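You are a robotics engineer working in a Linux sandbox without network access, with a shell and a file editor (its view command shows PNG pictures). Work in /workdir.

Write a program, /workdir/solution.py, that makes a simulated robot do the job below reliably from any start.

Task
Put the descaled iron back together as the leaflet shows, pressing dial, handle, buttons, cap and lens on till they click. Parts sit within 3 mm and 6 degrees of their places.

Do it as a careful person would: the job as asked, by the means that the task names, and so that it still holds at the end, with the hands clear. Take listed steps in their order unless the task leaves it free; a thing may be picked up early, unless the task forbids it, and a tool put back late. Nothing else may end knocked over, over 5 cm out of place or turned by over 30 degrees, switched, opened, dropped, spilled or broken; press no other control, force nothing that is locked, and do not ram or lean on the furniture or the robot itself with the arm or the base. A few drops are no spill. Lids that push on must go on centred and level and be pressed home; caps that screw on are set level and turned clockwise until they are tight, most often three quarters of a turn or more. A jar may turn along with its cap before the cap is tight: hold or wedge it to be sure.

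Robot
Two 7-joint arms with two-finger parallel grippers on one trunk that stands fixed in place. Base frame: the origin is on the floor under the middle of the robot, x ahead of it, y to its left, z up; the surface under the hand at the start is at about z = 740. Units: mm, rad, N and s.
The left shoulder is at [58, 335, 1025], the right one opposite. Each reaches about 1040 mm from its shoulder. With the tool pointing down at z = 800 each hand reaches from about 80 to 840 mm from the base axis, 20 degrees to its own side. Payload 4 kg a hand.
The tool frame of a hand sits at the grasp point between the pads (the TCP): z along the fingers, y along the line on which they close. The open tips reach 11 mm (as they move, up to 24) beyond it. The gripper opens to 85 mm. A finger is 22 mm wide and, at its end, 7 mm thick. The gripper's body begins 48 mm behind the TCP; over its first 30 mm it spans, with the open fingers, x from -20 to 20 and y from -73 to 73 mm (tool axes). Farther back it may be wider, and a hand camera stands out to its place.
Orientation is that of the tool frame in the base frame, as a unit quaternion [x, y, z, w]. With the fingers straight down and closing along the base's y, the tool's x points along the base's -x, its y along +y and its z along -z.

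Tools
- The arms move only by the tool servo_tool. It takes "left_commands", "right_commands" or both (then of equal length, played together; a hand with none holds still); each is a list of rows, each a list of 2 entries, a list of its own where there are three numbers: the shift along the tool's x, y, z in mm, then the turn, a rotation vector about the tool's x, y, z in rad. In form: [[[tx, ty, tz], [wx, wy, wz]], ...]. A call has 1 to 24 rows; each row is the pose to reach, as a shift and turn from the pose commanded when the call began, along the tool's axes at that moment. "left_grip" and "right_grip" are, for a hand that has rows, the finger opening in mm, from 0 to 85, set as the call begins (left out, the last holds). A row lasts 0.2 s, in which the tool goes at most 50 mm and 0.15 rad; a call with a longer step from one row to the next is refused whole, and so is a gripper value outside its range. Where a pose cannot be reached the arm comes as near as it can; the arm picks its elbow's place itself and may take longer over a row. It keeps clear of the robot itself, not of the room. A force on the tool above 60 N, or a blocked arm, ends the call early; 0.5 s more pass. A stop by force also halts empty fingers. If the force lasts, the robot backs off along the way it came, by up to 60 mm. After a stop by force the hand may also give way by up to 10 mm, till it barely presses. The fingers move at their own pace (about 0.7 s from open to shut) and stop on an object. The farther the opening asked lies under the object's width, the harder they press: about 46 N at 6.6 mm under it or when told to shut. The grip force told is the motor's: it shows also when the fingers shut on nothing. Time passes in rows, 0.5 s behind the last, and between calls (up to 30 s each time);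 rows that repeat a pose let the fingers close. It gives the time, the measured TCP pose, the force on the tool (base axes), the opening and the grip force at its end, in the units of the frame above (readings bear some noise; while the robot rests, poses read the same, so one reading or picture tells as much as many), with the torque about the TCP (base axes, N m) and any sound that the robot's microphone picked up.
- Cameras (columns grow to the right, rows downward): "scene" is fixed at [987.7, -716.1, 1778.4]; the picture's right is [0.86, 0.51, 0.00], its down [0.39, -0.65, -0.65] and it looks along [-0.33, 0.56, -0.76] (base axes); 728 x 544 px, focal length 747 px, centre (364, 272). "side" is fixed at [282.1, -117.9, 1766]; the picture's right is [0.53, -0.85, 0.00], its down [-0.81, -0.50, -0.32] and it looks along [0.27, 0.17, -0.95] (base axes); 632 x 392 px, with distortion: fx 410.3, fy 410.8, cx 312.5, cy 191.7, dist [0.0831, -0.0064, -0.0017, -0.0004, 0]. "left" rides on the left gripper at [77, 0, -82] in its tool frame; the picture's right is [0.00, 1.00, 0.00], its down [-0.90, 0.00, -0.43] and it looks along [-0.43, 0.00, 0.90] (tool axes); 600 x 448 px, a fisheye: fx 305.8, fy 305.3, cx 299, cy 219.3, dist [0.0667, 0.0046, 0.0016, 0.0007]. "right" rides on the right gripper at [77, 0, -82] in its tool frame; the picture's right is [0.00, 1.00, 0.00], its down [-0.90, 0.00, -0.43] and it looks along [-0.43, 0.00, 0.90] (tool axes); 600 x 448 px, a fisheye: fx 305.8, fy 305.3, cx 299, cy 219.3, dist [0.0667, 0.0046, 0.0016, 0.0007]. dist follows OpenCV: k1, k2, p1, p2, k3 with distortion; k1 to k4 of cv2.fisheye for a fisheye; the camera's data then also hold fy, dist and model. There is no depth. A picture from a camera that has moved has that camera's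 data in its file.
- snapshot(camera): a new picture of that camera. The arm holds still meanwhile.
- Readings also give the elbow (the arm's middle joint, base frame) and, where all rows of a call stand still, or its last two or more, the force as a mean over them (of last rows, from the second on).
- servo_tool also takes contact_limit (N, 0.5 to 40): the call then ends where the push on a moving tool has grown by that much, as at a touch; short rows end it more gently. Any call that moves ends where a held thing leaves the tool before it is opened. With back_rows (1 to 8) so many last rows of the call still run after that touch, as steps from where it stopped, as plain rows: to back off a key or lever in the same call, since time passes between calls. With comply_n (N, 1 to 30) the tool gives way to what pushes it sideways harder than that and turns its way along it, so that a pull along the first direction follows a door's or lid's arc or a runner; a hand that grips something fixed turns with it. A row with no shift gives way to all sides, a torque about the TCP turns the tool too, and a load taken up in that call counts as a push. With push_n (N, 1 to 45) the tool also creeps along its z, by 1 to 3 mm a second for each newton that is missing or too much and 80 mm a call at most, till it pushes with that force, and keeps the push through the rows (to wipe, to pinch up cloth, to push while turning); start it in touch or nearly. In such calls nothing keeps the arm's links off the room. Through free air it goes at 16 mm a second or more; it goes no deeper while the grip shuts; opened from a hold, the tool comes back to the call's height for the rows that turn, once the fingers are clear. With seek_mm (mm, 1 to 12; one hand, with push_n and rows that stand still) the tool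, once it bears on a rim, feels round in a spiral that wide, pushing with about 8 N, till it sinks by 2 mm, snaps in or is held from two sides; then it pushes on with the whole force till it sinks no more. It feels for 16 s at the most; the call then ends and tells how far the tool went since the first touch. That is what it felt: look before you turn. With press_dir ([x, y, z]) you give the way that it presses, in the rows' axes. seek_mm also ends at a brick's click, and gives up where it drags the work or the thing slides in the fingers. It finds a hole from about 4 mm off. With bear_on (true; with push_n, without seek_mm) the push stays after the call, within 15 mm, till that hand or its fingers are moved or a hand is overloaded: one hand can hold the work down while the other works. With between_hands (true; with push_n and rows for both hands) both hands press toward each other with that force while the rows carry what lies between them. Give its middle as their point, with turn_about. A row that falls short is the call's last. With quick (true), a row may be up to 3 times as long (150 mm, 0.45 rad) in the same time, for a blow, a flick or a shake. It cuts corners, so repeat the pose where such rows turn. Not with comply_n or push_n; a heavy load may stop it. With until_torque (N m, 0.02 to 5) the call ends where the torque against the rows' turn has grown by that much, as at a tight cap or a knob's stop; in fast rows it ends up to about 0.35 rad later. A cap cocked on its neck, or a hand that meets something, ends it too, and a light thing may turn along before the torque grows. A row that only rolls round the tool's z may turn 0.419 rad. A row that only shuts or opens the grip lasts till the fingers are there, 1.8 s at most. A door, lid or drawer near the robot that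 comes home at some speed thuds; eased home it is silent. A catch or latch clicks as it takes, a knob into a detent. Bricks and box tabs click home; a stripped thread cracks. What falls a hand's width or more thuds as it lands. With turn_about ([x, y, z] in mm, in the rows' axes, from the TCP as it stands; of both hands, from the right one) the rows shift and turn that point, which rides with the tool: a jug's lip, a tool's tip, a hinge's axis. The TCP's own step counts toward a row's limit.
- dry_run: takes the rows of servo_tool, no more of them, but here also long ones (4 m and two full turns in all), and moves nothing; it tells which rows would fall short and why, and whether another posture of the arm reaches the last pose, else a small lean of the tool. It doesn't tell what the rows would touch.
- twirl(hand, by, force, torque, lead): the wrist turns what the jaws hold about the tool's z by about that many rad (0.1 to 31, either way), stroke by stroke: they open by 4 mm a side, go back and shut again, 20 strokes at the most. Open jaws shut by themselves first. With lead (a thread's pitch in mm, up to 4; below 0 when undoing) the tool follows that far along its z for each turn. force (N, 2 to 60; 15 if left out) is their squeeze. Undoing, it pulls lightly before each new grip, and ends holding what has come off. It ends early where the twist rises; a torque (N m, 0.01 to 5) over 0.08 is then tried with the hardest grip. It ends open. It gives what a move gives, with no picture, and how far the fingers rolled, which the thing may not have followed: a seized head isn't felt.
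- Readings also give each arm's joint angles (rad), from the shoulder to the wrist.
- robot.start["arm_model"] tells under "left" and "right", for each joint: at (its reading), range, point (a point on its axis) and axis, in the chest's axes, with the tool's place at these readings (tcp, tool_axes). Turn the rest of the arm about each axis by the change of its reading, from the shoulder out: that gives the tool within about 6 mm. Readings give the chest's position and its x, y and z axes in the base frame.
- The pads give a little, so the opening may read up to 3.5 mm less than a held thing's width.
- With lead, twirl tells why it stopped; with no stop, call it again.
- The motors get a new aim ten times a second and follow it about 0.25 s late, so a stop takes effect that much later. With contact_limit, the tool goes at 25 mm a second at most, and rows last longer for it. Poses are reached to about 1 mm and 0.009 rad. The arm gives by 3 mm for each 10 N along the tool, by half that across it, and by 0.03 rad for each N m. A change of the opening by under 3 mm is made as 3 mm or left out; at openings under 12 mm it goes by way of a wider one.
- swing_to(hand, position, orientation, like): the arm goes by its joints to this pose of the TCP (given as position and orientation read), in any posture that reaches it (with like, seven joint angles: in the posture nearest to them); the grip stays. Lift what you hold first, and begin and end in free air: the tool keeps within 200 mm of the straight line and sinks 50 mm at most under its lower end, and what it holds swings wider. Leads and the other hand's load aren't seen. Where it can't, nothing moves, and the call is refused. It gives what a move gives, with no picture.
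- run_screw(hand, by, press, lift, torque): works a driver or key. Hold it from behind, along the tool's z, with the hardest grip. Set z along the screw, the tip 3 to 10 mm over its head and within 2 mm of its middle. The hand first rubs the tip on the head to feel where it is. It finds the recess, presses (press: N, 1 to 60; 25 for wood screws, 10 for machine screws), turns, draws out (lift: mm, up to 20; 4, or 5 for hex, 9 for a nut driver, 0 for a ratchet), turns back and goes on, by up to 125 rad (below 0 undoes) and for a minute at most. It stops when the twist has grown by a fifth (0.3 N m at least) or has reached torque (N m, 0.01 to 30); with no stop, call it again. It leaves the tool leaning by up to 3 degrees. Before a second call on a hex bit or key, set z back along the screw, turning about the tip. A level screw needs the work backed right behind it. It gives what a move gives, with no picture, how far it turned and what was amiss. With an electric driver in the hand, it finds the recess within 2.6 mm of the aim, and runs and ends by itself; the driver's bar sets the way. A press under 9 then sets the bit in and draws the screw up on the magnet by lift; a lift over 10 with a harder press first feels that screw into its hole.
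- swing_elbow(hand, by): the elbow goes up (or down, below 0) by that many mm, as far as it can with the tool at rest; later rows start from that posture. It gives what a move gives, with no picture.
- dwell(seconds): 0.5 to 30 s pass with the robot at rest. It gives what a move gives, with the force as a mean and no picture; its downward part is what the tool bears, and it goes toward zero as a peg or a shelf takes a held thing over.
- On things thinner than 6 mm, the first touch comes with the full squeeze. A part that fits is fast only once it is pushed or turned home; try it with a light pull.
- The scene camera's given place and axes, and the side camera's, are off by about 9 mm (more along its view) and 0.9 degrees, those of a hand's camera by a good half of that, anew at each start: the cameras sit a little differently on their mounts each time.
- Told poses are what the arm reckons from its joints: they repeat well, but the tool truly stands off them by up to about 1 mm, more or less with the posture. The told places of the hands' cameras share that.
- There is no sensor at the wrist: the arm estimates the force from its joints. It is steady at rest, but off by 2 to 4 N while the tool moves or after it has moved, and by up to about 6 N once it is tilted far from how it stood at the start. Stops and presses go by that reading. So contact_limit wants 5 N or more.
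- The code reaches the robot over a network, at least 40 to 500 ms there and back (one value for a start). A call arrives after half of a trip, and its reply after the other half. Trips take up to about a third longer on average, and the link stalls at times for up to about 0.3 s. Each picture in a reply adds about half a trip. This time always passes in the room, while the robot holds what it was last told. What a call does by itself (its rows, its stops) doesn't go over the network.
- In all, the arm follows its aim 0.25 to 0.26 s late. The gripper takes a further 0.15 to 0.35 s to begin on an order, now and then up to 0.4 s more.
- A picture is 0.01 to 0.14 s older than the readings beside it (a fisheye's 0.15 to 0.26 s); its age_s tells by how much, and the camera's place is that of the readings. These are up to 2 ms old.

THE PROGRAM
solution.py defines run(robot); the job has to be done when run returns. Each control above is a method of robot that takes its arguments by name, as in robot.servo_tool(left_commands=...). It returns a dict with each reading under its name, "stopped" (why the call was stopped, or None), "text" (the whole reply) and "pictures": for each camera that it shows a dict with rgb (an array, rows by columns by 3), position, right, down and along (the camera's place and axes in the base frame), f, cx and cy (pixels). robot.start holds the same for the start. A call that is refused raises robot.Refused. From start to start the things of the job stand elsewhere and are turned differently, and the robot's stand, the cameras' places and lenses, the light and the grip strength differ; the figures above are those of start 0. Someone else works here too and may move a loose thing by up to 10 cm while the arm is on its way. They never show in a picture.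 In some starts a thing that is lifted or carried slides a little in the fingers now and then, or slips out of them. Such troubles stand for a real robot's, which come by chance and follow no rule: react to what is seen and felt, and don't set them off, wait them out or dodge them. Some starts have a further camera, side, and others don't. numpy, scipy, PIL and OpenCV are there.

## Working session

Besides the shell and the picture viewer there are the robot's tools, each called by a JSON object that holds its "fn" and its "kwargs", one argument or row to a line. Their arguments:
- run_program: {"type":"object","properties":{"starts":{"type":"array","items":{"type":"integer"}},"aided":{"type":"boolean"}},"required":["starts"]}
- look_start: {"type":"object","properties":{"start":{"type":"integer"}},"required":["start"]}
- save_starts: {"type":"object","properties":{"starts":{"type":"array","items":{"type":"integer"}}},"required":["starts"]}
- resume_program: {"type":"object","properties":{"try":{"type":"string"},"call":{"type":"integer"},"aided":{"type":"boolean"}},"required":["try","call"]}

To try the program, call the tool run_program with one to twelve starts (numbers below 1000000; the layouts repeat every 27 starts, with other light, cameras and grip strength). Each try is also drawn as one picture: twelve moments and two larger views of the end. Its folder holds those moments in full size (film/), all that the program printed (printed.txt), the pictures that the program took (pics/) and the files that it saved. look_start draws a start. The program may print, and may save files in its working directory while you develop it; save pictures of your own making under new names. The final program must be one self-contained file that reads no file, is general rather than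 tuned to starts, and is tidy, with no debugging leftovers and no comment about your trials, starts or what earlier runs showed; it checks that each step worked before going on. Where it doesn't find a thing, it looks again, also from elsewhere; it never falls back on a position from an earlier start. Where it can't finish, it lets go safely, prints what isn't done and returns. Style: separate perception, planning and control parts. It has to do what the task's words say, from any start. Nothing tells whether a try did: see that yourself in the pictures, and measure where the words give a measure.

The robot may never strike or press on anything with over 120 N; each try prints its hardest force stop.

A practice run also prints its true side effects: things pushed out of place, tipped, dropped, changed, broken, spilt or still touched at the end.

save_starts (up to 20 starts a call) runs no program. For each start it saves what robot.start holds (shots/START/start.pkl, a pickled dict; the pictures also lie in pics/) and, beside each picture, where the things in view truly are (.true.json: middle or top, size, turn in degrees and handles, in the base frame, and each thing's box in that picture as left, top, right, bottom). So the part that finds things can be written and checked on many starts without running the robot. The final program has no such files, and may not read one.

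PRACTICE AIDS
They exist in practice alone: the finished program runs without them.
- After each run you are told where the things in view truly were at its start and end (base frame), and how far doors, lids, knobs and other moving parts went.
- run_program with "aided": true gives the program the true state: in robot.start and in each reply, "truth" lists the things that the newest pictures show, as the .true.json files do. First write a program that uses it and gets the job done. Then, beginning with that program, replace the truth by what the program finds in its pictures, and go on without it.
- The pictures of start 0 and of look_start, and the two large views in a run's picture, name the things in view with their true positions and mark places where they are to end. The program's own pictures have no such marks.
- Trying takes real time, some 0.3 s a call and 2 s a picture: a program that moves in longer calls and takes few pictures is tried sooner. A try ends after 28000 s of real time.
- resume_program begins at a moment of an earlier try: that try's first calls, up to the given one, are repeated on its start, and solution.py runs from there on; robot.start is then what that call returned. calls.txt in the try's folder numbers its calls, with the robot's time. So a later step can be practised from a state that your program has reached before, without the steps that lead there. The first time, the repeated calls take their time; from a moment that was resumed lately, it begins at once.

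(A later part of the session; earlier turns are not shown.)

```bash
cd /workdir; ls; wc -l src/*; cat build.sh; cat dev/t_log.py
```

```text
build.sh
dev
log.txt
pics
runs
shots
solution.py
src
start0
v
  228 src/10_geometry.py
  185 src/20_parts.py
  226 src/30_perception.py
  148 src/32_search.py
  157 src/34_bench.py
   90 src/40_reach.py
  182 src/45_grasps.py
  169 src/50_control.py
  393 src/60_job.py
 1778 total
#!/bin/sh
# usage: build.sh [dev tail files]
cd /workdir; cat src/*.py "$@" > solution.py

import pickle, traceback, time, sys
np.set_printoptions(suppress=True,precision=1,linewidth=200)
LOG=[]; JOB=[None]; OUT=open('log.txt','w'); NCALL=[0]; REF=[0]; CLOCK=[0]
def say(*a): print(*a,file=OUT,flush=True)
_print=print
def print(*a,**k):
    _print(*a,**k)
    if not k: _print('!!! c%d'%NCALL[0],*a,file=OUT,flush=True)
def snap_state(view):
    j=JOB[0]; out=[]
    for b in j.bench.shown(view):
        out.append((b.kind.name,b.world(view),'held' if isinstance(b.chain()[-1],Tool) else 'iron' if b.chain()[-1].kind is SOLEPLATE else 'loose'))
    return out
class Spy:
    def __init__(s,r): s.r=r; s.start=r.start; s.Refused=r.Refused; s.last=r.start
    def __getattr__(s,n):
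        def f(**k):
            NCALL[0]+=1; s.last=getattr(s.r,n)(**k); CLOCK[0]=s.last.get('clock',CLOCK[0])
            if n!='servo_tool':
                h=[l for l in s.last['text'].split('\n') if l.startswith('heard')]
                if h or n=='swing_elbow': say('    c%d'%NCALL[0],n,h)
            return s.last
        return f
_view_of=Arm.view_of
def view_of(self,picture):
    v=_view_of(self,picture); v.n=len(LOG); v.truth=self.robot.last.get('truth'); LOG.append(dict(hand=self.hand,picture=picture,width=self.width,truth=v.truth,clock=self.reply['clock'],call=NCALL[0]))
    if JOB[0] and JOB[0].bench.placed(): keep([v])
    return v
Arm.view_of=view_of
def keep(views):
    for v in views: LOG[v.n].update(state=snap_state(v),mount=v.eye.pose)
_servo=Arm.servo
def servo(self,poses,grip=None,bearing=False,**o):
    w0=self.width; ok=None
    try:
        ok=_servo(self,poses,grip,bearing,**o); return ok
    finally:
        r=self.reply
        extra=[l for l in r['text'].split('\n') if l and not l.startswith(('clock','left_','right_','chest','truth')) and 'allow a turn' not in l]
        extra=['T' if 'as much as was asked' in l else l for l in extra]; F=self.reading('contact_force')
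        if bearing or r['stopped'] or extra or not ok or (grip==0 and self.width>1) or (grip is None and abs(w0-self.width)>1) or np.linalg.norm(F)>6:
            say('    c%d'%NCALL[0],self.hand[0],*[v for k,v in o.items()],'w%.1f'%self.width,'miss',self.pose[:3,3]-poses[-1][:3,3],'z%.1f'%(self.pose[2,3]-REF[0]),'F',F.round().astype(int),*(['d',(self.pose[:2,3]-ANCHOR[0][:2,3]),'r',(1e3*Rotation.from_matrix(self.pose[:3,:3]@ANCHOR[0][:3,:3].T).as_rotvec()).round().astype(int)] if ANCHOR else []),'' if ok or r['stopped'] else 'SHORT',' | '.join(extra)[:260])
Arm.servo=servo
def wrap_method(cls,name,after):
    f=getattr(cls,name)
    def g(self,*a,**k):
        st=after(self,None,*a); r=f(self,*a,**k); after(self,[st,r],*a); return r
    setattr(cls,name,g)
def d6(a,b): return (untwist(inverse(a)@b)*[1,1,1,1e3,1e3,1e3]).round(1)
def a_track(b,st,body,views):
    if st is None: return body.world()
    keep(views[-1:]); g=b.group(body.chain()[-1])
    say('  track',body.kind.name,[v.n for v in views],st[1],d6(st[0],body.world()),'sup%.0f'%(100*edge_support(views[-1:],g,b.shown(views[-1]))))
def a_held(b,st,part,view):
    if st is None: return part.parent.pose
    keep([view]); say('  held',view.n,d6(st[0],part.parent.pose),'sup%.0f'%(100*edge_support([view],[part],b.placed())),'w',LOG[view.n]['width'])
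def a_stock(b,st,views):
    if st is None: return time.time()
    keep(views); say('STOCK',[v.n for v in views][::len(views)-1],'%ds'%(time.time()-st[0]),' '.join('%s %s'%(t.kind.name[:4],'MISSING' if t.pose is None else '%d,%d/%d'%(*t.pose[:2,3],np.degrees(yaw_of(t.pose)))) for t in b.things if t.parent is None)); save_log()
def tilt_of(R): return np.degrees(np.arcsin(-R[2,0]))
def a_pick(j,st,part,plan):
    if st is None: REF[0]=0; say('##',part.kind.name,plan.hand,'cost%.0f tilt%.0f early%d'%(plan.cost,tilt_of(plan.grasp),plan.early),'c%d'%NCALL[0],'t%.0f'%CLOCK[0])
ANCHOR=[]; _bd=Arm.bear_down
def bear_down(self,*a,**k):
    ANCHOR[:]=[self.pose]
    try: return _bd(self,*a,**k)
    finally: ANCHOR.clear()
Arm.bear_down=bear_down
_fd=Arm.feel_down
def feel_down(self,goal,*a,**k): REF[0]=goal[2,3]; return _fd(self,goal,*a,**k)
Arm.feel_down=feel_down
def a_gauge(j,st,arm,place,rim):
    if st is None: return arm.load.parent.pose
    say('  GAUGE',arm.load.kind.name,'%.1f'%d6(st[0],arm.load.parent.pose)[2])
def a_feel(j,st,arm,place,rims,early,count):
    if st is None: return NCALL[0]
    g=place@arm.grasp; o=arm.aim[:3,3]-g[:3,3]; ex=unit(g[:2,0]); ey=g[:2,1]
    say('  FEEL',arm.load.kind.name,st[1],'calls',NCALL[0]-st[0],'gap%.1f'%(arm.pose[2,3]-g[2,3]),'off %.1f %.1f'%(o[:2]@ex,o[:2]@ey),arm.hand)
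def a_press(j,st,step,push):
    if st is None: return NCALL[0]
    say('  PRESS',step.kind.name,'x%d'%push.x,'gap%.1f'%st[1],'click',j.has_clicked(step),j.last_hand,'tilt%.0f'%tilt_of(j.arms[j.last_hand].aim),'c%d'%st[0])
def a_slide(j,st,stand):
    if st is None: return j.bench.first(SOLEPLATE).pose
    say('  SLIDE',st[1],d6(st[0],stand))
def a_down(j,st,arm,pose):
    if st is None: say('  SET DOWN',arm.load.kind.name,pose[:2,3])
for c,n,f in ((Bench,'track',a_track),(Bench,'track_held',a_held),(Bench,'take_stock',a_stock),(Job,'take_hold',a_pick),(Job,'slide_iron',a_slide),(Job,'gauge',a_gauge),(Job,'feel_in',a_feel),(Job,'press',a_press),(Job,'set_down',a_down)): wrap_method(c,n,f)
CK={}; RESUME=None
def save_log(): pickle.dump(LOG,open('log.pkl','wb')); pickle.dump(CK,open('ckpt.pkl','wb'))
def a_ck(j,st,step):
    if st is not None or any(a.load for a in j.arms.values()): return
    T=j.bench.things; ix=lambda b:None if b is None else T.index(b)
    CK[NCALL[0]]=dict(things=[(t.pose,t.seat,ix(t.parent),t.stand) for t in T],eyes=[(a.eye.pose,a.eye.table_tint,a.bias.copy(),a.parked) for a in j.arms.values()],
        table=j.bench.table,steps=[(s.seat,ix(s.part),s.inserted,s.done,j.has_clicked(s)) for s in j.steps],first_stand=j.first_stand,last_hand=j.last_hand)
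    if not step.inserted: say('STEP',step.kind.name,'c%d'%NCALL[0])
wrap_method(Job,'put_in',a_ck); wrap_method(Job,'press_home',a_ck)
def restore(j,c):
    T=j.bench.things; ob=lambda i:None if i is None else T[i]
    for t,(pose,seat,par,frm) in zip(T,c['things']): t.pose,t.seat,t.parent,t.stand=pose,seat,ob(par),frm
    for a,(m,tint,bias,parked) in zip(j.arms.values(),c['eyes']):
        a.eye.pose,a.eye.table_tint,a.parked=m,tint,parked
        if bias is not None: a.bias=bias
        a.aim=a.pose
    j.bench.table,j.first_stand,j.last_hand=c['table'],c['first_stand'],c['last_hand']
    for s,(seat,part,ins,done,ck) in zip(j.steps,c['steps']): s.seat,s.part,s.inserted,s.done,s.clicks_before=seat,ob(part),ins,done,-int(ck and ins)
    survey=j.survey
    def skip(views): j.survey=survey
    j.survey=skip

_init=Job.__init__
def init(self,r):
    if RESUME:
        r.start=dict(r.start); pics={}
        for h in HANDS: rep=r.snapshot(camera=h); pics[h]=rep['pictures'][h]; r.start.update(rep)
        r.start['pictures']=pics
    _init(self,r); JOB[0]=self
    if RESUME: restore(self,RESUME)
Job.__init__=init
_run=run
def run(robot):
    try: _run(Spy(robot))
    except Exception:
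        say(traceback.format_exc()); print(traceback.format_exc().splitlines()[-1][:200])
    import resource; u=resource.getrusage(0); say('END c%d t%d cpu%d rss%d'%(NCALL[0],CLOCK[0],u.ru_utime,u.ru_maxrss/1000)); save_log()
```

```bash
cd /workdir; cat src/10_geometry* src/20_parts*
```

```text
"""Reassembles the cordless steam iron in the order of its leaflet.

Parts: geometry, shapes, perception, planning, control, the job. Units: mm, rad, N.
A pose is a 4x4 matrix; a part's frame has its origin under its foot and x toward the iron's nose.
"""
from collections import namedtuple
from contextlib import suppress
from copy import copy
from functools import cached_property, lru_cache
from itertools import product

import cv2
import numpy as np
from scipy.spatial.transform import Rotation

# ======================================================================================
# Geometry
# ======================================================================================

HANDS = ("left", "right")
UP = np.array([0.0, 0.0, 1.0])


def rot_z(angle):
    c, s = np.cos(angle), np.sin(angle)
    return np.array([[c, -s, 0], [s, c, 0], [0, 0, 1.0]])


def rot_y(angle):
    c, s = np.cos(angle), np.sin(angle)
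    return np.array([[c, 0, s], [0, 1.0, 0], [-s, 0, c]])


def frame(position=(0, 0, 0), rotation=np.eye(3)):
    pose = np.eye(4)
    pose[:3, :3], pose[:3, 3] = rotation, position
    return pose


def level(x, y, z, yaw=0.0):
    return frame((x, y, z), rot_z(yaw))


HALF_TURN = level(0, 0, 0, np.pi)


def twist(vector):
    """The pose with the given shift (first three) and rotation vector (last three)."""
    return frame(vector[:3], cv2.Rodrigues(np.array(vector[3:6], float))[0])


def untwist(pose):
    return np.r_[pose[:3, 3], Rotation.from_matrix(pose[:3, :3]).as_rotvec()]


def inverse(pose):
    return frame(-pose[:3, :3].T @ pose[:3, 3], pose[:3, :3].T)


def apply(pose, points):
    return np.asarray(points, float) @ pose[:3, :3].T + pose[:3, 3]


def shifted(pose, x=0.0, y=0.0, z=0.0):
    return frame(pose[:3, 3] + (x, y, z), pose[:3, :3])


def yaw_of(pose):
    return np.arctan2(pose[1, 0], pose[0, 0])


def lean_of(pose):
    return np.arccos(np.clip(pose[2, 2], -1, 1))


def wrap(angle):
    return (angle + np.pi) % (2 * np.pi) - np.pi


def unit(vectors):
    return vectors / np.maximum(np.linalg.norm(vectors, axis=-1, keepdims=True), 1e-12)


def pointing_down(yaw, tilt=0.0):
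    """Tool axes with the fingers down; at yaw 0 the camera is on the -x side and tilt swings the tips to +x."""
    return rot_z(yaw) @ rot_y(-tilt) @ np.diag([-1.0, 1.0, -1.0])


def circle(diameter, x=0.0, y=0.0, sides=24):
    angles = np.arange(sides) * 2 * np.pi / sides
    return np.c_[x + diameter / 2 * np.cos(angles), y + diameter / 2 * np.sin(angles)]


def rounded(corners, radius):
    """The outline with its sharp corners rounded."""
    corners, outline = np.asarray(corners, float), []
    for before, corner, after in zip(np.roll(corners, 1, 0), corners, np.roll(corners, -1, 0)):
        back, ahead = unit(before - corner), unit(after - corner)
        turn = np.pi - np.arccos(np.clip(back @ ahead, -1, 1))
        if turn < 0.6 or radius <= 0:
            outline.append(corner)
            continue
        reach = radius * np.tan(turn / 2)
        centre = corner + unit(back + ahead) * np.hypot(reach, radius)
        start = np.r_[corner + back * reach - centre, 0]
        outline += [centre + (rot_z(turn * k / 5) @ start)[:2] for k in range(6)]
    return np.array(outline)


def mirrored(half, radius=0.0):
    """An outline from its half at y > 0, given from the nose to the back."""
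    other = [(x, -y) for x, y in half[::-1] if y > 0]
    return rounded(list(half) + other, radius)


def slab(back, front, width, radius=0.0):
    return mirrored([(front, width / 2), (back, width / 2)], radius)


def bow(back, nose, width, power, radius, cut=None):
    """The iron's pointed outline, cut off square at x = cut."""
    stations = np.linspace(nose, back if cut is None else cut, 14 if cut is None else 8)
    return mirrored([(x, width / 2 * (1 - ((x - back) / (nose - back)) ** power)) for x in stations], radius)


class Solid:
    """A convex body between two outlines with matching corners."""

    def __init__(self, low, bottom, top, high=None, drawn=True):
        self.low = np.c_[low, np.full(len(low), float(bottom))]
        self.high = np.c_[low if high is None else high, np.full(len(low), float(top))]
        self.drawn = drawn
        low_next, high_next = np.roll(self.low, -1, 0), np.roll(self.high, -1, 0)
        self.sides = unit(np.cross(high_next - self.low, self.high - low_next))
        self.set_hull(np.vstack([self.low, self.high]), np.vstack([self.sides, UP, -UP]))

    def set_hull(self, corners, normals):
        self.corners, self.normals = corners, normals
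        self.offsets = (corners @ normals.T).max(0)
        self.centre = corners.mean(0)
        self.radius = np.linalg.norm(corners - self.centre, axis=1).max()

    def distance(self, points):
        """A lower bound of the distance to the body, negative inside it."""
        return (points @ self.normals.T - self.offsets).max(-1)

    def hides(self, points, eye, margin=0.0):
        """Which of the points the body hides from the eye."""
        rays = unit(points - eye)
        near = np.linalg.norm(np.cross(rays, self.centre - eye), axis=1) < self.radius + 2 * margin
        at_point = points[near] @ self.normals.T - self.offsets - margin
        at_eye = eye @ self.normals.T - self.offsets - margin
        crossing = at_point / (at_point - at_eye + 1e-12)
        enter = np.where(at_point > 0, np.where(at_eye < 0, crossing, 2.0), 0.0).max(1)
        leave = np.where((at_point <= 0) & (at_eye > 0), crossing, 1.0).min(1)
        near[near] = enter < leave
        return near

    def edges(self):
        """Start, end and the normals of the two adjoining faces, for every edge."""
        up = np.tile(UP, (len(self.low), 1))
        return [(self.high, np.roll(self.high, -1, 0), up, self.sides),
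                (self.low, np.roll(self.low, -1, 0), -up, self.sides),
                (self.low, self.high, np.roll(self.sides, 1, 0), self.sides)]


def rim(outline, height, facing=UP):
    """The edges of a hole in a level face."""
    start = np.c_[outline, np.full(len(outline), float(height))]
    end = np.roll(start, -1, 0)
    return start, end, np.tile(facing, (len(start), 1)), unit(np.cross(UP, end - start))


class Shape:
    """Solids and holes, with sample points along the edges. The true edges stray from these by the roughness."""

    def __init__(self, solids, rims=(), spacing=2.0, roughness=0.0):
        self.solids, self.roughness = solids, roughness
        groups = [(k, *edge) for k, solid in enumerate(solids) if solid.drawn for edge in solid.edges()]
        groups += [(-1, *edge) for edge in rims]
        rows = []
        for owner, start, end, first, second in groups:
            for a, b, n1, n2 in zip(start, end, first, second):
                count = max(1, round(np.linalg.norm(b - a) / spacing))
                along = (np.arange(count)[:, None] + 0.5) / count
                rows.append(np.c_[a + along * (b - a), np.tile(np.r_[unit(b - a), n1, n2, owner], (count, 1))])
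        rows = np.vstack(rows)
        beside = rows[:, :3] + 0.3 * (rows[:, 9:12] - rows[:, 6:9] * (abs(rows[:, 8:9]) > 0.99))
        for k, solid in enumerate(solids):
            keep = (solid.distance(beside) > 0) | (rows[:, 12] == k) | (rows[:, 12] < 0)
            rows, beside = rows[keep], beside[keep]
        self.points, self.tangents, self.first, self.second = (rows[:, i:i + 3] for i in (0, 3, 6, 9))
        self.owner = rows[:, 12].astype(int)
        self.crease = (self.first * self.second).sum(1) < 0.8
        self.measure()

    def measure(self):
        self.corners = np.vstack([solid.corners for solid in self.solids])
        self.height = self.corners[:, 2].max()
        self.reach = np.linalg.norm(self.corners[:, :2], axis=1).max()

    def moved(self, pose):
        """A copy of the shape in that pose."""
        shape, turn = copy(self), pose[:3, :3].T
        shape.points, shape.solids = apply(pose, self.points), [copy(solid) for solid in self.solids]
        shape.tangents, shape.first, shape.second = self.tangents @ turn, self.first @ turn, self.second @ turn
        for solid in shape.solids:
            solid.set_hull(apply(pose, solid.corners), solid.normals @ turn)
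        shape.measure()
        return shape

    def seen_from(self, eye):
        """Indices of the edge samples in sight of the eye (given in the shape's frame)."""
        facing_first = ((eye - self.points) * self.first).sum(1) > 0
        facing_second = ((eye - self.points) * self.second).sum(1) > 0
        outline = facing_first != facing_second
        index = np.flatnonzero(np.where(self.owner < 0, facing_first, outline | (facing_first & self.crease)))
        lifted = self.points[index] + 0.3 * unit(eye - self.points[index]) + 0.05 * UP
        for k, solid in enumerate(self.solids):
            keep = ~solid.hides(lifted, eye) | (self.owner[index] == k)
            index, lifted = index[keep], lifted[keep]
        return index

    def hides(self, points, eye, margin=0.0):
        return np.any([solid.hides(points, eye, margin) for solid in self.solids], axis=0)

    def distance(self, points):
        return np.min([solid.distance(points) for solid in self.solids], axis=0)


# ======================================================================================
# The parts and the gripper
# ======================================================================================

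TABLE = 740.0
QUARTER = np.pi / 2
ONE_WAY, TWO_WAYS, ANY_WAY = 1, 2, 24

# A thing's colour against the table's (brightness, red over green, green over blue, as logarithms), how far
# that varies, and the height at which its outline shows best.
Look = namedtuple("Look", "tint spread height")

# The tool's tilts for ordinary work, and those that lie a quarter turn apart with the hand clear of the table.
TILTS = np.radians([0, -7, 7, -14, 14, -21, 21, -28, 28, -35, 35, -42])
RIGHTING_TILTS = np.radians([30, 35, 25, -60, -55, -65])

# A way to hold a part: where along its x, the yaw of the tool, the width between the pads, the finger tips'
# heights over its foot, how far off the pads' middle it may sit, and the tool's tilts.
Grip = namedtuple("Grip", "x yaw width tips slides tilts", defaults=[(0,), TILTS])

# A spot at which the finger tips press a part home: where along its x, how high it is, its radius, the opening,
# and how much the push slants along its x.
Push = namedtuple("Push", "x top radius width slant", defaults=[0, 0])

# turns: its equivalent yaws. rims: the heights over its seat at which it meets a guide, first the one on which it
# lands when off centre. early: how far above its seat the fingers may let go. For a part that has fallen over,
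# righted: the kind that a quarter turn makes of it, and rest: the pose of its upright frame in its present one.
Kind = namedtuple("Kind", "name shape look turns grips pushes rims early clicks righted rest",
                  defaults=[ONE_WAY, (), (), (), 0, False, None, np.eye(4)])


def post(diameter, bottom, top, x=0.0, y=0.0):
    return Solid(circle(diameter, x, y, 24 if diameter < 12 else 48), bottom, top)


def knob_shape(diameter, height, bore, roughness=0.0):
    return Shape([post(diameter, 0, height)], [rim(circle(bore), 0, -UP)], roughness=roughness)


def soleplate_shape():
    solids = [Solid(bow(-113.3, 115.2, 112.5, 2.75, 5.1), 0, 4.1), Solid(bow(-109.3, 109.8, 102.3, 2.75, 5.1), 4.1, 16)]
    pins = [post(6.1, 16, 43, x, y) for x, y in ((-91.8, 16), (-91.8, -16), (6.3, 0))]
    return Shape(solids + pins, [rim(circle(16.7, 48.2), 16), rim(slab(-58.7, -21.4, 27.2), 16)])


def skirt_shape():
    holes = [circle(7, -90, 16), circle(7, -90, -16), circle(7, 8.1), circle(17, 50.1), slab(-57.2, -18.8, 28.6)]
    body = Solid(bow(-110.9, 113.1, 110.2, 2.75, 5.7), 0, 16, bow(-108.1, 111.7, 104.3, 2.75, 5.7))
    return Shape([body], [rim(hole, 16) for hole in holes])


def tank_shape():
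    solids = [Solid(bow(-160.9, 58.6, 96.8, 2.75, 4.5, -50), 0, 14), Solid(bow(-160.9, 52.4, 90.6, 2.75, 3.6, -47.5), 14, 24.2),
              Solid(mirrored([(21.3, 15), (-0.1, 24.1), (-50.1, 24.1)], 5.5), 24.2, 54), post(13.2, 24.2, 32, 36.4)]
    holes = [circle(13.5, -23.9, 12.5), circle(13.5, -23.9, -12.5), circle(8.8, 6.2)]
    return Shape(solids, [rim(hole, 54) for hole in holes] + [rim(circle(8.6, 36.4), 32)])


def heel_shape():
    return Shape([Solid(slab(-19, 19, 96, 7), 0, 14.5), Solid(slab(-17.5, 17.5, 95.5, 5), 14.5, 34, slab(-16.3, 16.3, 47.8, 1)),
                  Solid(slab(-16, 16, 43.8, 1), 34, 54), Solid(slab(-7.4, 7.4, 20, 0.5), 54, 65)])


def handle_shape():
    outlines = [mirrored([(-47.7, 14), (-56.7, 22.8), (-85.8, 22.8)], 7), slab(-54.7, 16.1, 28.1),
                mirrored([(86.2, 15), (65.4, 24), (18.1, 24), (10.1, 14)], 7)]
    solids = [Solid(outline, bottom, top) for outline in outlines for bottom, top in ((0, 13.8), (13.8, 24.1))]
    holes = [circle(9.2, 41, 12.5), circle(9.2, 41, -12.5), circle(17.2, 71.1)]
    return Shape(solids + [post(6.1, 24.1, 29.5, -69)], [rim(hole, 24.1) for hole in holes])


def thermostat_shape():
    blocks = [Solid(slab(-18.1, 18.1, 26.1, 3), 0, 13.1), Solid(slab(-16, 16, 20, 2.2), 13.1, 20)]
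    return Shape(blocks + [post(12.1, 20, 27), post(6, 27, 37)])


def rod_shape():
    return Shape([post(4, 0, 16), post(7.2, 16, 60), post(15.7, 60, 98.2), Solid(circle(15.7, sides=48), 98.2, 100, circle(12.2, sides=48))])


def rack_shape():
    """The rack, with its origin under the rod."""
    blocks = [Solid(slab(x - 15, x + 15, 30, 3), 6, top) for x, top in ((-151, 22), (-101, 22), (-51, 22), (0, 40))]
    return Shape([Solid(slab(-171, 19, 40, 3), 0, 6)] + blocks)


def leaflet_shape():
    """The leaning sheet on its stand; its origin lies under a strip along the lower edge."""
    return Shape([Solid(slab(-15, 15, 420), 0, 0.5, drawn=False), Solid(slab(-15, -13, 420), 0, 262, slab(142, 144, 420)),
                  Solid(slab(-12, 190, 418), 0, 240, slab(132, 190, 418), drawn=False)], spacing=8)


@lru_cache(None)
def gripper_at(width):
    """The palm and the fingers at this opening, in the tool frame."""
    tip, half = tip_reach(width), width / 2

    def band(x, inner, outer, side):
        return slab(-x, x, outer - inner) + (0, side * (inner + outer) / 2)

    solids = [Solid(slab(-38, 38, 84), -130, -74)]
    for side in (1, -1):
        solids += [Solid(band(11, half, half + 6.5, side), tip - 38, tip),
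                   Solid(band(7.5, half + 6, half + 14, side), tip - 40, tip - 5, band(7.5, half + 6, half + 12.5, side)),
                   Solid(band(17, half + 1, half + 14, side), tip - 46, tip - 39),
                   Solid(band(20, 5, 68, side), -90, tip - 46, band(17, half + 1, half + 29, side))]
    return Shape(solids, spacing=3.0)


def tip_reach(width):
    """How far the finger tips reach beyond the TCP at this opening."""
    return np.sqrt(57.5 ** 2 - (width / 2 - 5.7) ** 2) - 34.2


def grey(brightness, spread, height):
    return Look((brightness, -0.18, -0.29), (spread, 0.07, 0.08), height)


def fallen(kind, rotation, righted):
    """The kind as it rests on the table after that turn."""
    corners = kind.shape.corners @ rotation.T
    rest = frame(-(corners.min(0) + corners.max(0) * (1, 1, 0)) / (2, 2, 1), rotation)
    shape, grips = kind.shape.moved(rest), []
    for grip in kind.grips:
        x, _, z = apply(rest, (grip.x, 0, grip.tips[-1] + 6))
        if abs((rotation @ rot_z(grip.yaw))[1, 1]) > 0.9 and grip.yaw < np.pi:
            grips += [Grip(x, yaw, grip.width, (max(z - 8, 1.5),), tilts=RIGHTING_TILTS) for yaw in (0, np.pi)]
    look = kind.look._replace(height=0.75 * shape.height)
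    return Kind(kind.name, shape, look, kind.turns if rotation[2, 2] < -0.9 else ONE_WAY, grips, righted=righted, rest=rest)


def rests_of(kind):
    """The kind upright, on its side and, if it is a short round one, upside down."""
    sides = [fallen(kind, rot_y(QUARTER) @ rot_z(yaw), kind) for yaw in ((0, QUARTER) if kind is THERMOSTAT else (0,))]
    return [kind] + sides + [fallen(kind, rot_y(np.pi), sides[0])] * int(kind.turns == ANY_WAY and kind.shape.height < 35)


BUILT_UP = Look((0, -0.3, -0.31), (0.5, 0.45, 0.1), 26)
CAMERA_AND_WRIST = Shape([Solid(slab(38, 112, 50), -135, -70), post(96, -310, -130)], spacing=12)
TABLE_TOP = Kind("table", Shape([Solid(slab(0, 1500, 3000), -500, 0)], spacing=1000), None)
LEAFLET = Kind("leaflet", leaflet_shape(), grey(0.35, 0.3, 0))
RACK = Kind("rack", rack_shape(), Look((-0.65, 0.05, -0.05), (0.35, 0.12, 0.14), 15))
SOLEPLATE = Kind("soleplate", soleplate_shape(), grey(0.2, 0.17, 12), ONE_WAY, [Grip(-91.8, yaw, 38, (34,)) for yaw in (0, np.pi)])
THERMOSTAT = Kind("thermostat", thermostat_shape(), Look((-0.05, 0.03, 0.45), (0.35, 0.15, 0.25), 19), TWO_WAYS,
                  [Grip(0, 0, 26, (8, 5.5)), Grip(0, QUARTER, 36, (8, 5.5))], [Push(0, 38, 3)], (8,), early=2)
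SEAL = Kind("seal", Shape([post(15.8, 0, 30.4)], [rim(circle(5.9), 31.8)]), Look((-0.3, 0.65, -0.05), (0.3, 0.25, 0.15), 24),
            ANY_WAY, [Grip(0, 0, 16, (14,))], [Push(0, 32, 8)], (8,))
SKIRT = Kind("skirt", skirt_shape(), grey(-0.3, 0.22, 12), ONE_WAY, [Grip(-83.2, yaw, 52, (7,)) for yaw in (QUARTER, -QUARTER)],
             [Push(-5, 16, 11, 60)], (28, 23.7, 12), early=12)
TANK = Kind("tank", tank_shape(), Look((-0.15, -1.0, -0.35), (0.35, 0.35, 0.12), 24), ONE_WAY,
            [Grip(-14, yaw, 48, (32,)) for yaw in (0, np.pi)] + [Grip(-14.4, yaw, 71.4, (37,)) for yaw in (QUARTER, -QUARTER)],
            [Push(-8, 54, 11)], (12, 7.7))
HEEL = Kind("heel rest", heel_shape(), grey(0.3, 0.3, 28), ONE_WAY,
            [Grip(0, k * QUARTER, (44, 32)[k % 2], (38,)) for k in range(4)], [Push(0, 65, 8)], (12,))
DIAL = Kind("dial", knob_shape(52.5, 14.6, 7.5, 0.8), Look((0.2, -0.16, 0.25), (0.25, 0.07, 0.2), 12), ANY_WAY,
            [Grip(0, 0, 53, (2,))], [Push(0, 15, 11)], (10,), clicks=True)
PUMP = Kind("pump", Shape([post(12.6, 1, 29.7), post(7.4, 29.7, 61)]), grey(0.3, 0.3, 25), ANY_WAY,
            [Grip(0, 0, 8, (38,))], [Push(0, 62, 4)], (30,))
HANDLE = Kind("handle", handle_shape(), grey(-0.2, 0.22, 20), ONE_WAY, [Grip(-4, yaw, 28, (4,)) for yaw in (0, np.pi)],
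              [Push(x, 24, 11, slant=-0.2) for x in (-42, -52)], (32, 11), clicks=True)
BUTTON = Kind("button", knob_shape(17.6, 13.9, 9), Look((-0.1, -0.55, -0.72), (0.35, 0.2, 0.22), 11), ANY_WAY,
              [Grip(0, 0, 18, (2,), (0, 3, -3))], [Push(0, 15, 9)], (8,), clicks=True)
ROD = Kind("rod", rod_shape(), Look((-0.1, -0.6, 0.16), (0.4, 0.2, 0.17), 85),
           ANY_WAY, [Grip(0, 0, 16, (84,))], [Push(0, 100, 8)], (56, 80, 40, 20, 10), early=8)
LENS = Kind("lens", knob_shape(15.7, 12.8, 7.5), Look((0, 0.2, 0.55), (0.3, 0.2, 0.35), 9), ANY_WAY,
            [Grip(0, 0, 16, (2,))], [Push(0, 14, 8)], (5,), clicks=True)
CAP = Kind("cap", knob_shape(20.8, 15.5, 15, 0.8), grey(0.35, 0.2, 13), ANY_WAY,
           [Grip(0, 0, 21, (2,), (0, 4, -4, 7.5, -7.5))], [Push(0, 16, 10)], (8,), clicks=True)

# How a part may come to rest after a fall. The broad, flat ones land as they were held.
RESTS = {kind.name: [kind] for kind in (SKIRT, TANK, HANDLE)}
RESTS |= {kind.name: rests_of(kind) for kind in (THERMOSTAT, SEAL, HEEL, DIAL, PUMP, BUTTON, ROD, LENS, CAP)}

# The leaflet's steps: the part, the part that locates it, and its seat in that one's frame.
STEPS = [(THERMOSTAT, SOLEPLATE, (-40, 0, 8)), (SEAL, SOLEPLATE, (48.2, 0, 8)), (SKIRT, SOLEPLATE, (-1.85, 0, 16)),
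         (TANK, SOLEPLATE, (42, 0, 32)), (HEEL, SOLEPLATE, (-91.8, 0, 32)), (DIAL, THERMOSTAT, (0, 0, 27)),
         (PUMP, TANK, (-23.9, 12.5, 24)), (PUMP, TANK, (-23.9, -12.5, 24)), (HANDLE, SOLEPLATE, (-22.9, 0, 86)),
         (BUTTON, HANDLE, (41, 12.5, 24)), (BUTTON, HANDLE, (41, -12.5, 24)), (ROD, HANDLE, (71.1, 0, -56)),
         (LENS, HANDLE, (-69, 0, 24)), (CAP, TANK, (36.4, 0, 24.2))]

# Where pumps and rod stand in the rack, and the heights at which the rod meets the rim of its hole.
RACKED = [(PUMP, (-101, 0, 6)), (PUMP, (-51, 0, 6)), (ROD, (0, 0, 6))]
RACK_RIMS = (34, 18)
```

```bash
cd /workdir; cat src/30_perception* src/32_search*
```

```text
# ======================================================================================
# Perception: fitting shapes to the edges in the hand cameras' pictures
# ======================================================================================

NOMINAL_MOUNT = frame((77, 0, -82), rot_y(np.radians(-25.5)) @ rot_z(QUARTER))
TO_TINT = np.float32([[1 / 3, 1, 0], [1 / 3, -1, 1], [1 / 3, 0, -1]])
GLARE = 98.0

# How far a pose may be off (x, y, z in mm, then the three turns in rad); zero holds that axis.
MOUNT_PLAY = (5, 5, 5, 0.012, 0.012, 0.012)
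ARM_PLAY = (0.5, 0.5, 0.5, 0.001, 0.001, 0.001)
ON_TABLE = (6, 6, 0, 0, 0, 0.1)
FIXED = (0,) * 6


class Body:
    """Something rigid, posed in its parent's frame or, without a parent, in the base frame."""

    def __init__(self, kind, pose, parent=None):
        self.kind, self.stand, self.left_seat, self.handled = kind, None, None, False
        self.put(pose, parent)

    def put(self, pose, parent=None):
        self.pose, self.seat, self.parent = pose, pose, parent

    def world(self, view=None):
        return self.pose if self.parent is None else self.parent.world(view) @ self.pose

    def chain(self):
        return [self] + (self.parent.chain() if self.parent else [])


def clearance(points, bodies):
    """How near the points, given in the base frame, come to any of the bodies."""
    return min((body.kind.shape.distance(apply(inverse(body.world()), points)).min() for body in bodies), default=np.inf)


class Tool(Body):
    """A hand's tool frame, which stands wherever it stood for the given view."""

    def world(self, view=None):
        return view.pose


class Eye(Body):
    """A hand's camera; its pose on the tool is calibrated from the pictures."""

    def __init__(self):
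        super().__init__(None, NOMINAL_MOUNT, Tool(None, None))
        self.table_tint = None


class View:
    """A fisheye picture and the tool pose from which it was taken."""

    kind = None

    def __init__(self, eye, picture, width):
        axes = np.column_stack([picture["right"], picture["down"], picture["along"]])
        self.pose = frame(picture["position"], Rotation.from_matrix(axes).as_matrix()) @ inverse(NOMINAL_MOUNT)
        self.eye, self.gripper = eye, gripper_at(round(min(width, 85)))
        self.focal = np.array([picture["f"], picture["fy"]])
        self.centre = np.array([picture["cx"], picture["cy"]])
        self.bend = np.r_[np.array(picture["dist"])[3::-1], 1]
        self.rgb = np.asarray(picture["rgb"], np.float32) / 255
        self.lab = cv2.GaussianBlur(cv2.cvtColor(self.rgb, cv2.COLOR_RGB2Lab), (0, 0), 0.6)

    @cached_property
    def tint(self):
        return np.log(cv2.GaussianBlur(self.rgb, (0, 0), 1) + 0.02) @ TO_TINT

    def pose_of(self, body):
        """The body's pose in the camera's frame."""
        return inverse(self.eye.world(self)) @ body.world(self)

    def project(self, points):
        radius = np.maximum(np.hypot(points[..., 0], points[..., 1]), 1e-9)
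        angle = np.arctan2(radius, points[..., 2])
        return points[..., :2] * (angle * np.polyval(self.bend, angle ** 2) / radius)[..., None] * self.focal + self.centre

    def rays(self, pixels):
        """The directions, in the camera's frame, in which these pixels look."""
        bent, angles = (pixels - self.centre) / self.focal, np.linspace(0, 1.5, 300)
        angle = np.interp(np.linalg.norm(bent, axis=-1, keepdims=True), angles * np.polyval(self.bend, angles ** 2), angles)
        return np.concatenate([unit(bent) * np.sin(angle), np.cos(angle)], axis=-1)

    def contains(self, pixels, margin=3):
        return ((pixels > margin) & (pixels < np.array(self.lab.shape[1::-1]) - 1 - margin)).all(-1)

    def unhidden(self, points, others):
        """Which points (in the camera's frame) are in the picture, and behind neither the gripper nor the others."""
        seen = self.contains(self.project(points))
        seen[seen] = ~self.gripper.hides(apply(self.eye.pose, points[seen]), self.eye.pose[:3, 3], 1.0)
        lifted = points - 0.8 * unit(points)
        for other in others:
            if seen.any():
                into = inverse(self.pose_of(other))
                seen[seen] = ~other.kind.shape.hides(apply(into, lifted[seen]), into[:3, 3])
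        return seen

    def unexplained(self, known):
        """A picture that is 1 where neither the gripper nor a known thing shows."""
        rows, columns = self.lab.shape[:2]
        pixels = np.mgrid[1.5:columns:4, 1.5:rows:4].T
        free = self.unhidden(2000 * self.rays(pixels).reshape(-1, 3), known).reshape(pixels.shape[:2])
        return cv2.resize(cv2.erode(free.astype(np.float32), np.ones((3, 3))), (columns, rows))


def sample(picture, pixels, interpolation=cv2.INTER_LINEAR):
    return cv2.remap(picture, pixels.astype(np.float32), None, interpolation, borderMode=cv2.BORDER_REPLICATE)


class Outline:
    """The edge samples of one body that one view should show, and where the picture has them."""

    def __init__(self, view, body, others):
        self.view, self.body = view, body
        shape, pose = body.kind.shape, view.pose_of(body)
        index = shape.seen_from(inverse(pose)[:3, 3])
        index = index[view.unhidden(apply(pose, shape.points[index]), [other for other in others if other is not body])]
        self.points = shape.points[index]
        self.pixels = view.project(apply(pose, self.points))
        self.along = unit(view.project(apply(pose, self.points + 0.1 * shape.tangents[index])) - self.pixels)
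        self.across = self.along[:, ::-1] * (-1, 1)
        self.offsets = self.weights = np.zeros(len(index))
        self.stray = shape.roughness * view.focal[0] / np.linalg.norm(pose[:3, 3])

    def contrast(self, radius):
        """The colour step across each sample, at every half pixel up to the radius."""
        steps = np.arange(-radius - 1, radius + 1.01, 0.5)
        line = self.pixels[:, None] + steps[:, None] * self.across[:, None]
        profile = np.mean([sample(self.view.lab, line + k * self.along[:, None], cv2.INTER_CUBIC) for k in (-1.5, 0, 1.5)], 0)
        return steps[1:-1], np.linalg.norm(profile[:, 2:] - profile[:, :-2], axis=2)

    def snap(self, radius):
        """Lets each sample find a strong edge near it."""
        radius += round(2 * self.stray) / 2
        steps, contrast = self.contrast(radius)
        before, middle, after = contrast[:, :-2], contrast[:, 1:-1], contrast[:, 2:]
        score = np.where((middle >= before) & (middle > after), middle * np.exp(-(steps[1:-1] / radius) ** 2), 0)
        best = np.arange(len(score)), score.argmax(1)
        bend = np.minimum(before[best] - 2 * middle[best] + after[best], -1e-6)
        self.offsets = np.clip(steps[1:-1][best[1]] + 0.25 * (before[best] - after[best]) / bend, -radius, radius)
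        self.weights = np.clip((middle[best] - 1.5) / 5, 0, 1) * (score[best] > 0)

    def slide(self, radius):
        """Lets the outline as a whole find its edges, from farther off."""
        steps, contrast = self.contrast(radius)
        shifts = np.mgrid[-radius:radius + 1, -radius:radius + 1].reshape(2, -1).T
        shifts = shifts[np.hypot(*shifts.T) <= radius]
        columns = np.rint(2 * (self.across @ shifts.T - steps[0])).astype(int)
        strength = cv2.blur(np.minimum(contrast, 8), (5, 1))
        self.offsets = self.across @ shifts[np.take_along_axis(strength, columns, 1).sum(0).argmax()]
        self.weights = np.ones(len(self.points))

    def moved(self):
        """How far each sample has moved across its edge since the outline was laid out."""
        pixels = self.view.project(apply(self.view.pose_of(self.body), self.points))
        return ((pixels - self.pixels) * self.across).sum(1)

    def slopes(self, node, play):
        """How the samples move across their edges with each axis of the node's pose, in units of its play."""
        pose, columns = node.pose, []
        for step in np.diag(play):
            node.pose = pose @ twist(1e-3 * step)
            columns.append(1e3 * self.moved())
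        node.pose = pose
        return np.column_stack(columns)


def outlines(views, bodies, others):
    laid_out = [Outline(view, body, others) for view in views for body in bodies]
    return [outline for outline in laid_out if len(outline.points) >= 8]


def play_of(body, play):
    return np.array(play) * (1, 1, 1, 1, 1, body.kind.turns != ANY_WAY)


def fit(views, play, others=(), radii=(4, 2.5, 1.5)):
    """Moves the bodies and cameras in play, {node: how far it may be off}, till their edges lie on those pictured."""
    nodes = list(play)
    bodies = [node for node in nodes if node.kind]
    starts = [node.pose for node in nodes]
    state = np.zeros(6 * len(nodes))
    for radius in radii:
        found = outlines(views, bodies, {*others, *bodies})
        if not found:
            return
        slopes = []
        for outline in found:
            outline.slide(radius) if radius > 5 else outline.snap(radius)
            acting = outline.body.chain() + [outline.view, outline.view.eye]
            slopes.append(np.hstack([outline.slopes(node, play[node]) if node in acting else np.zeros((len(outline.points), 6))
                                     for node in nodes]))
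        slopes, step = np.vstack(slopes), np.zeros(len(state))
        offsets = np.concatenate([outline.offsets for outline in found])
        weights = np.concatenate([outline.weights * 8 / np.sqrt(len(outline.points)) for outline in found])
        stray = np.concatenate([np.full(len(outline.points), outline.stray) for outline in found])
        for attempt in range(8):
            scale = 2 * stray + radius / min(attempt + 1, 5)
            robust = weights / (1 + stray ** 2) / (1 + ((offsets - slopes @ step) / scale) ** 2)
            weighted = slopes.T * robust
            step = np.linalg.solve(weighted @ slopes + np.eye(len(state)), weighted @ offsets - state)
        state += step
        for node, start, change in zip(nodes, starts, state.reshape(-1, 6)):
            node.pose = start @ twist(change * play[node])


def edge_count(views, bodies, others):
    """How many of the bodies' edge samples the pictures bear out, and of how many. One lost in glare counts for less."""
    hits, total = 0.0, 1e-9
    for outline in outlines(views, bodies, {*others, *bodies}):
        outline.snap(1.5)
        found = outline.weights * (abs(outline.offsets) < 1 + outline.stray)
        glare = sample(outline.view.lab, outline.pixels[None])[0, :, 0] > GLARE
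        hits, total = hits + found.sum(), total + np.maximum(found, 1 - 0.65 * glare).sum()
    return hits, total


def edge_support(views, bodies, others):
    """The share of the bodies' edges that the pictures bear out."""
    hits, total = edge_count(views, bodies, others)
    return hits / total


# ======================================================================================
# Perception: finding things by their colour and outline
# ======================================================================================

CELL = 2.0
WORK_AREA = np.array([[320.0, -580.0], [940.0, 580.0]])
TABLE_SPREAD = (0.2, 0.04, 0.05)
LEAST_MATCH, FAIR_MATCH, LEAST_SUPPORT, LEAST_SCORE = 0.12, 0.3, 0.28, 0.65


def level_grid(area, z, cell=CELL):
    """Points on a level plane, indexed by x and then y."""
    x, y = np.mgrid[area[0, 0]:area[1, 0]:cell, area[0, 1]:area[1, 1]:cell]
    return np.stack([x, y, np.full(x.shape, z)], axis=-1)


def around(pose, distance):
    return pose[:2, 3] + np.array([[-distance], [distance]])


def measure_table_tint(views):
    """The table's colour as this camera shows it: the middle one of all that it sees there."""
    tints = []
    for view in views:
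        points = apply(inverse(view.eye.world(view)), level_grid(WORK_AREA + [[100], [-90]], TABLE, 10).reshape(-1, 3))
        column, row = view.project(points[view.unhidden(points, ())]).astype(int).T
        tints.append(view.tint[row, column])
    return np.median(np.vstack(tints), axis=0)


def bell(offsets, spread):
    return np.exp(-0.5 * ((offsets / np.float32(spread)) ** 2).sum(-1))


@lru_cache(32)
def tableness(view):
    """How well each pixel matches the table around it, whose sheen and shade vary from place to place."""
    small = cv2.resize(view.tint, None, fx=0.25, fy=0.25, interpolation=cv2.INTER_AREA)
    local = view.eye.table_tint
    for spread in ((0.5, 0.12, 0.2), (0.25, 0.06, 0.08)):
        weight = bell(small - local, spread)[..., None]
        blurred = cv2.GaussianBlur(np.dstack([small * weight, weight]), (0, 0), 7)
        local = (blurred[..., :3] + 0.01 * view.eye.table_tint) / (blurred[..., 3:] + 0.01)
    return bell(view.tint - cv2.resize(local, view.tint.shape[1::-1]), TABLE_SPREAD)


def likeness(view, look):
    """How much more each pixel looks like the thing than like the table."""
    saturated = np.minimum((view.eye.table_tint + np.float32(look.tint)) @ np.linalg.inv(TO_TINT), 0) @ TO_TINT
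    thing = bell(view.tint - saturated, look.spread)
    return thing / (thing + 3 * tableness(view) + 0.15)


def mosaic(views, look, points, known):
    """The likeness at points of a level plane, averaged over the views that see them."""
    total, weights = np.zeros((2, *points.shape[:2]), np.float32)
    for view in views:
        local = apply(inverse(view.eye.world(view)), points)
        pixels = view.project(local)
        weight = sample(view.unexplained(known), pixels) * view.contains(pixels) * (300 / np.linalg.norm(local, axis=-1)) ** 3
        total += weight * sample(likeness(view, look), pixels)
        weights += weight
    return total / (weights + 0.02)


def paint(picture, points, corner, value):
    """Fills the points' convex outline in a picture of a level grid that begins at the corner."""
    cv2.fillConvexPoly(picture, cv2.convexHull(np.rint((points[:, 1::-1] - corner[::-1]) / CELL).astype(np.int32)), value)


def stencil(kind, yaw):
    """Weights that favour the thing's footprint and penalise a band around it."""
    half = int((kind.shape.reach + 16) / CELL)
    inside = np.zeros((2 * half + 1,) * 2, np.uint8)
    for solid in kind.shape.solids[:1 if kind is LEAFLET else None]:
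        if solid.corners[:, 2].min() <= kind.look.height:
            paint(inside, solid.corners @ rot_z(yaw).T, np.full(2, -half * CELL), 1)
    apart = cv2.distanceTransform(1 - inside, cv2.DIST_L2, 3) * CELL
    band = (apart > 4) & (apart < 15)
    return (inside / inside.sum() - band / band.sum()).astype(np.float32)


def candidates(kind, look, views, area, floor, known):
    """Level poses at which colour and footprint match, from the five likeliest places, each with its match."""
    pad = int((kind.shape.reach + 16) / CELL)
    points = level_grid(area + [[-pad * CELL], [pad * CELL]], floor + look.height)
    picture = mosaic(views, look, points, known)
    steps = 1 if kind.turns == ANY_WAY else int(np.clip(kind.shape.reach / 4, 12, 30)) * 2 // kind.turns
    yaws = np.arange(steps) * 2 * np.pi / kind.turns / steps
    match = np.stack([cv2.filter2D(picture, -1, stencil(kind, yaw))[pad:-pad, pad:-pad].ravel() for yaw in yaws])
    places = points[pad:-pad, pad:-pad, :2].reshape(-1, 2)
    for _ in range(5):
        near = np.linalg.norm(places - places[match.max(0).argmax()], axis=1) < 12 + kind.shape.reach / 3
        peaks = match[:, near].max(1)
        enough = np.maximum(max(0.7 * peaks.max(), LEAST_MATCH), 0.92 * np.maximum(np.roll(peaks, 1), np.roll(peaks, -1)))
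        for k in np.argsort(-peaks):
            if peaks[k] > enough[k]:
                yield level(*places[near][match[k, near].argmax()], floor, yaws[k]), peaks[k]
        match[:, near] = -1


def best_views(body, views, known, count=3):
    """The nearest views that show most of the body."""
    corners = body.kind.shape.corners[::3]
    shares = [view.unhidden(apply(view.pose_of(body), corners), known).mean() for view in views]
    shown = [view for view, share in zip(views, shares) if share > 0.75 * max(shares)]
    return sorted(shown, key=lambda view: np.linalg.norm(view.pose_of(body)[:3, 3]))[:count]


def find(group, views, known, area=WORK_AREA, floor=TABLE, guesses=()):
    """Looks for the group's first body, which carries the others, and puts it there. Tells whether it was found.

    It tries where the body was last seen, the guesses, and where its colour shows."""
    body, best_pose, best_score = group[0], group[0].pose, 0.0
    look = BUILT_UP if any(part.kind is SKIRT for part in group[1:]) else body.kind.look
    play = {part: FIXED for part in group} | {body: play_of(body, ON_TABLE)}
    guesses = [(pose, FAIR_MATCH) for pose in (body.pose, *guesses) if pose is not None]
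    for pose, match in guesses + list(candidates(body.kind, look, views, area, floor, known)):
        if match + 0.85 < best_score:
            continue
        body.pose, supports, changes = pose, [], []
        for view in best_views(body, views, known):
            body.pose = pose
            fit([view], play, known, (14, 7, 3, 2))
            supports.append(edge_support([view], group, known))
            changes.append(untwist(inverse(pose) @ body.pose))
        if supports and np.mean(supports) > LEAST_SUPPORT and match + np.mean(supports) > best_score:
            best_pose, best_score = pose @ twist(np.median(changes, axis=0)), match + np.mean(supports)
    body.pose = best_pose
    return best_score > LEAST_SCORE


def evidence(body, views, known):
    """Grows with each of the body's edges that shows and falls with each that doesn't, so it tells like shapes apart."""
    views = best_views(body, views, known, 4)
    fit(views, {body: play_of(body, (1, 1, 1, 0.02, 0.02, 0.03))}, known, (2.5, 1.5))
    hits, total = edge_count(views, [body], known)
    return (hits - 0.4 * total) / max(len(views), 1)


def find_ends(body, guesses, views, known):
    """Slides a long thing along its y, from each guess, to where its edges fit best; its colour hardly tells that."""
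    poses, supports = [guess @ frame((0, y, 0)) for guess in guesses for y in range(-200, 201, 4)], []
    for body.pose in poses:
        supports.append(edge_support(views, [body], known))
    body.pose = poses[np.argmax(supports)]
```

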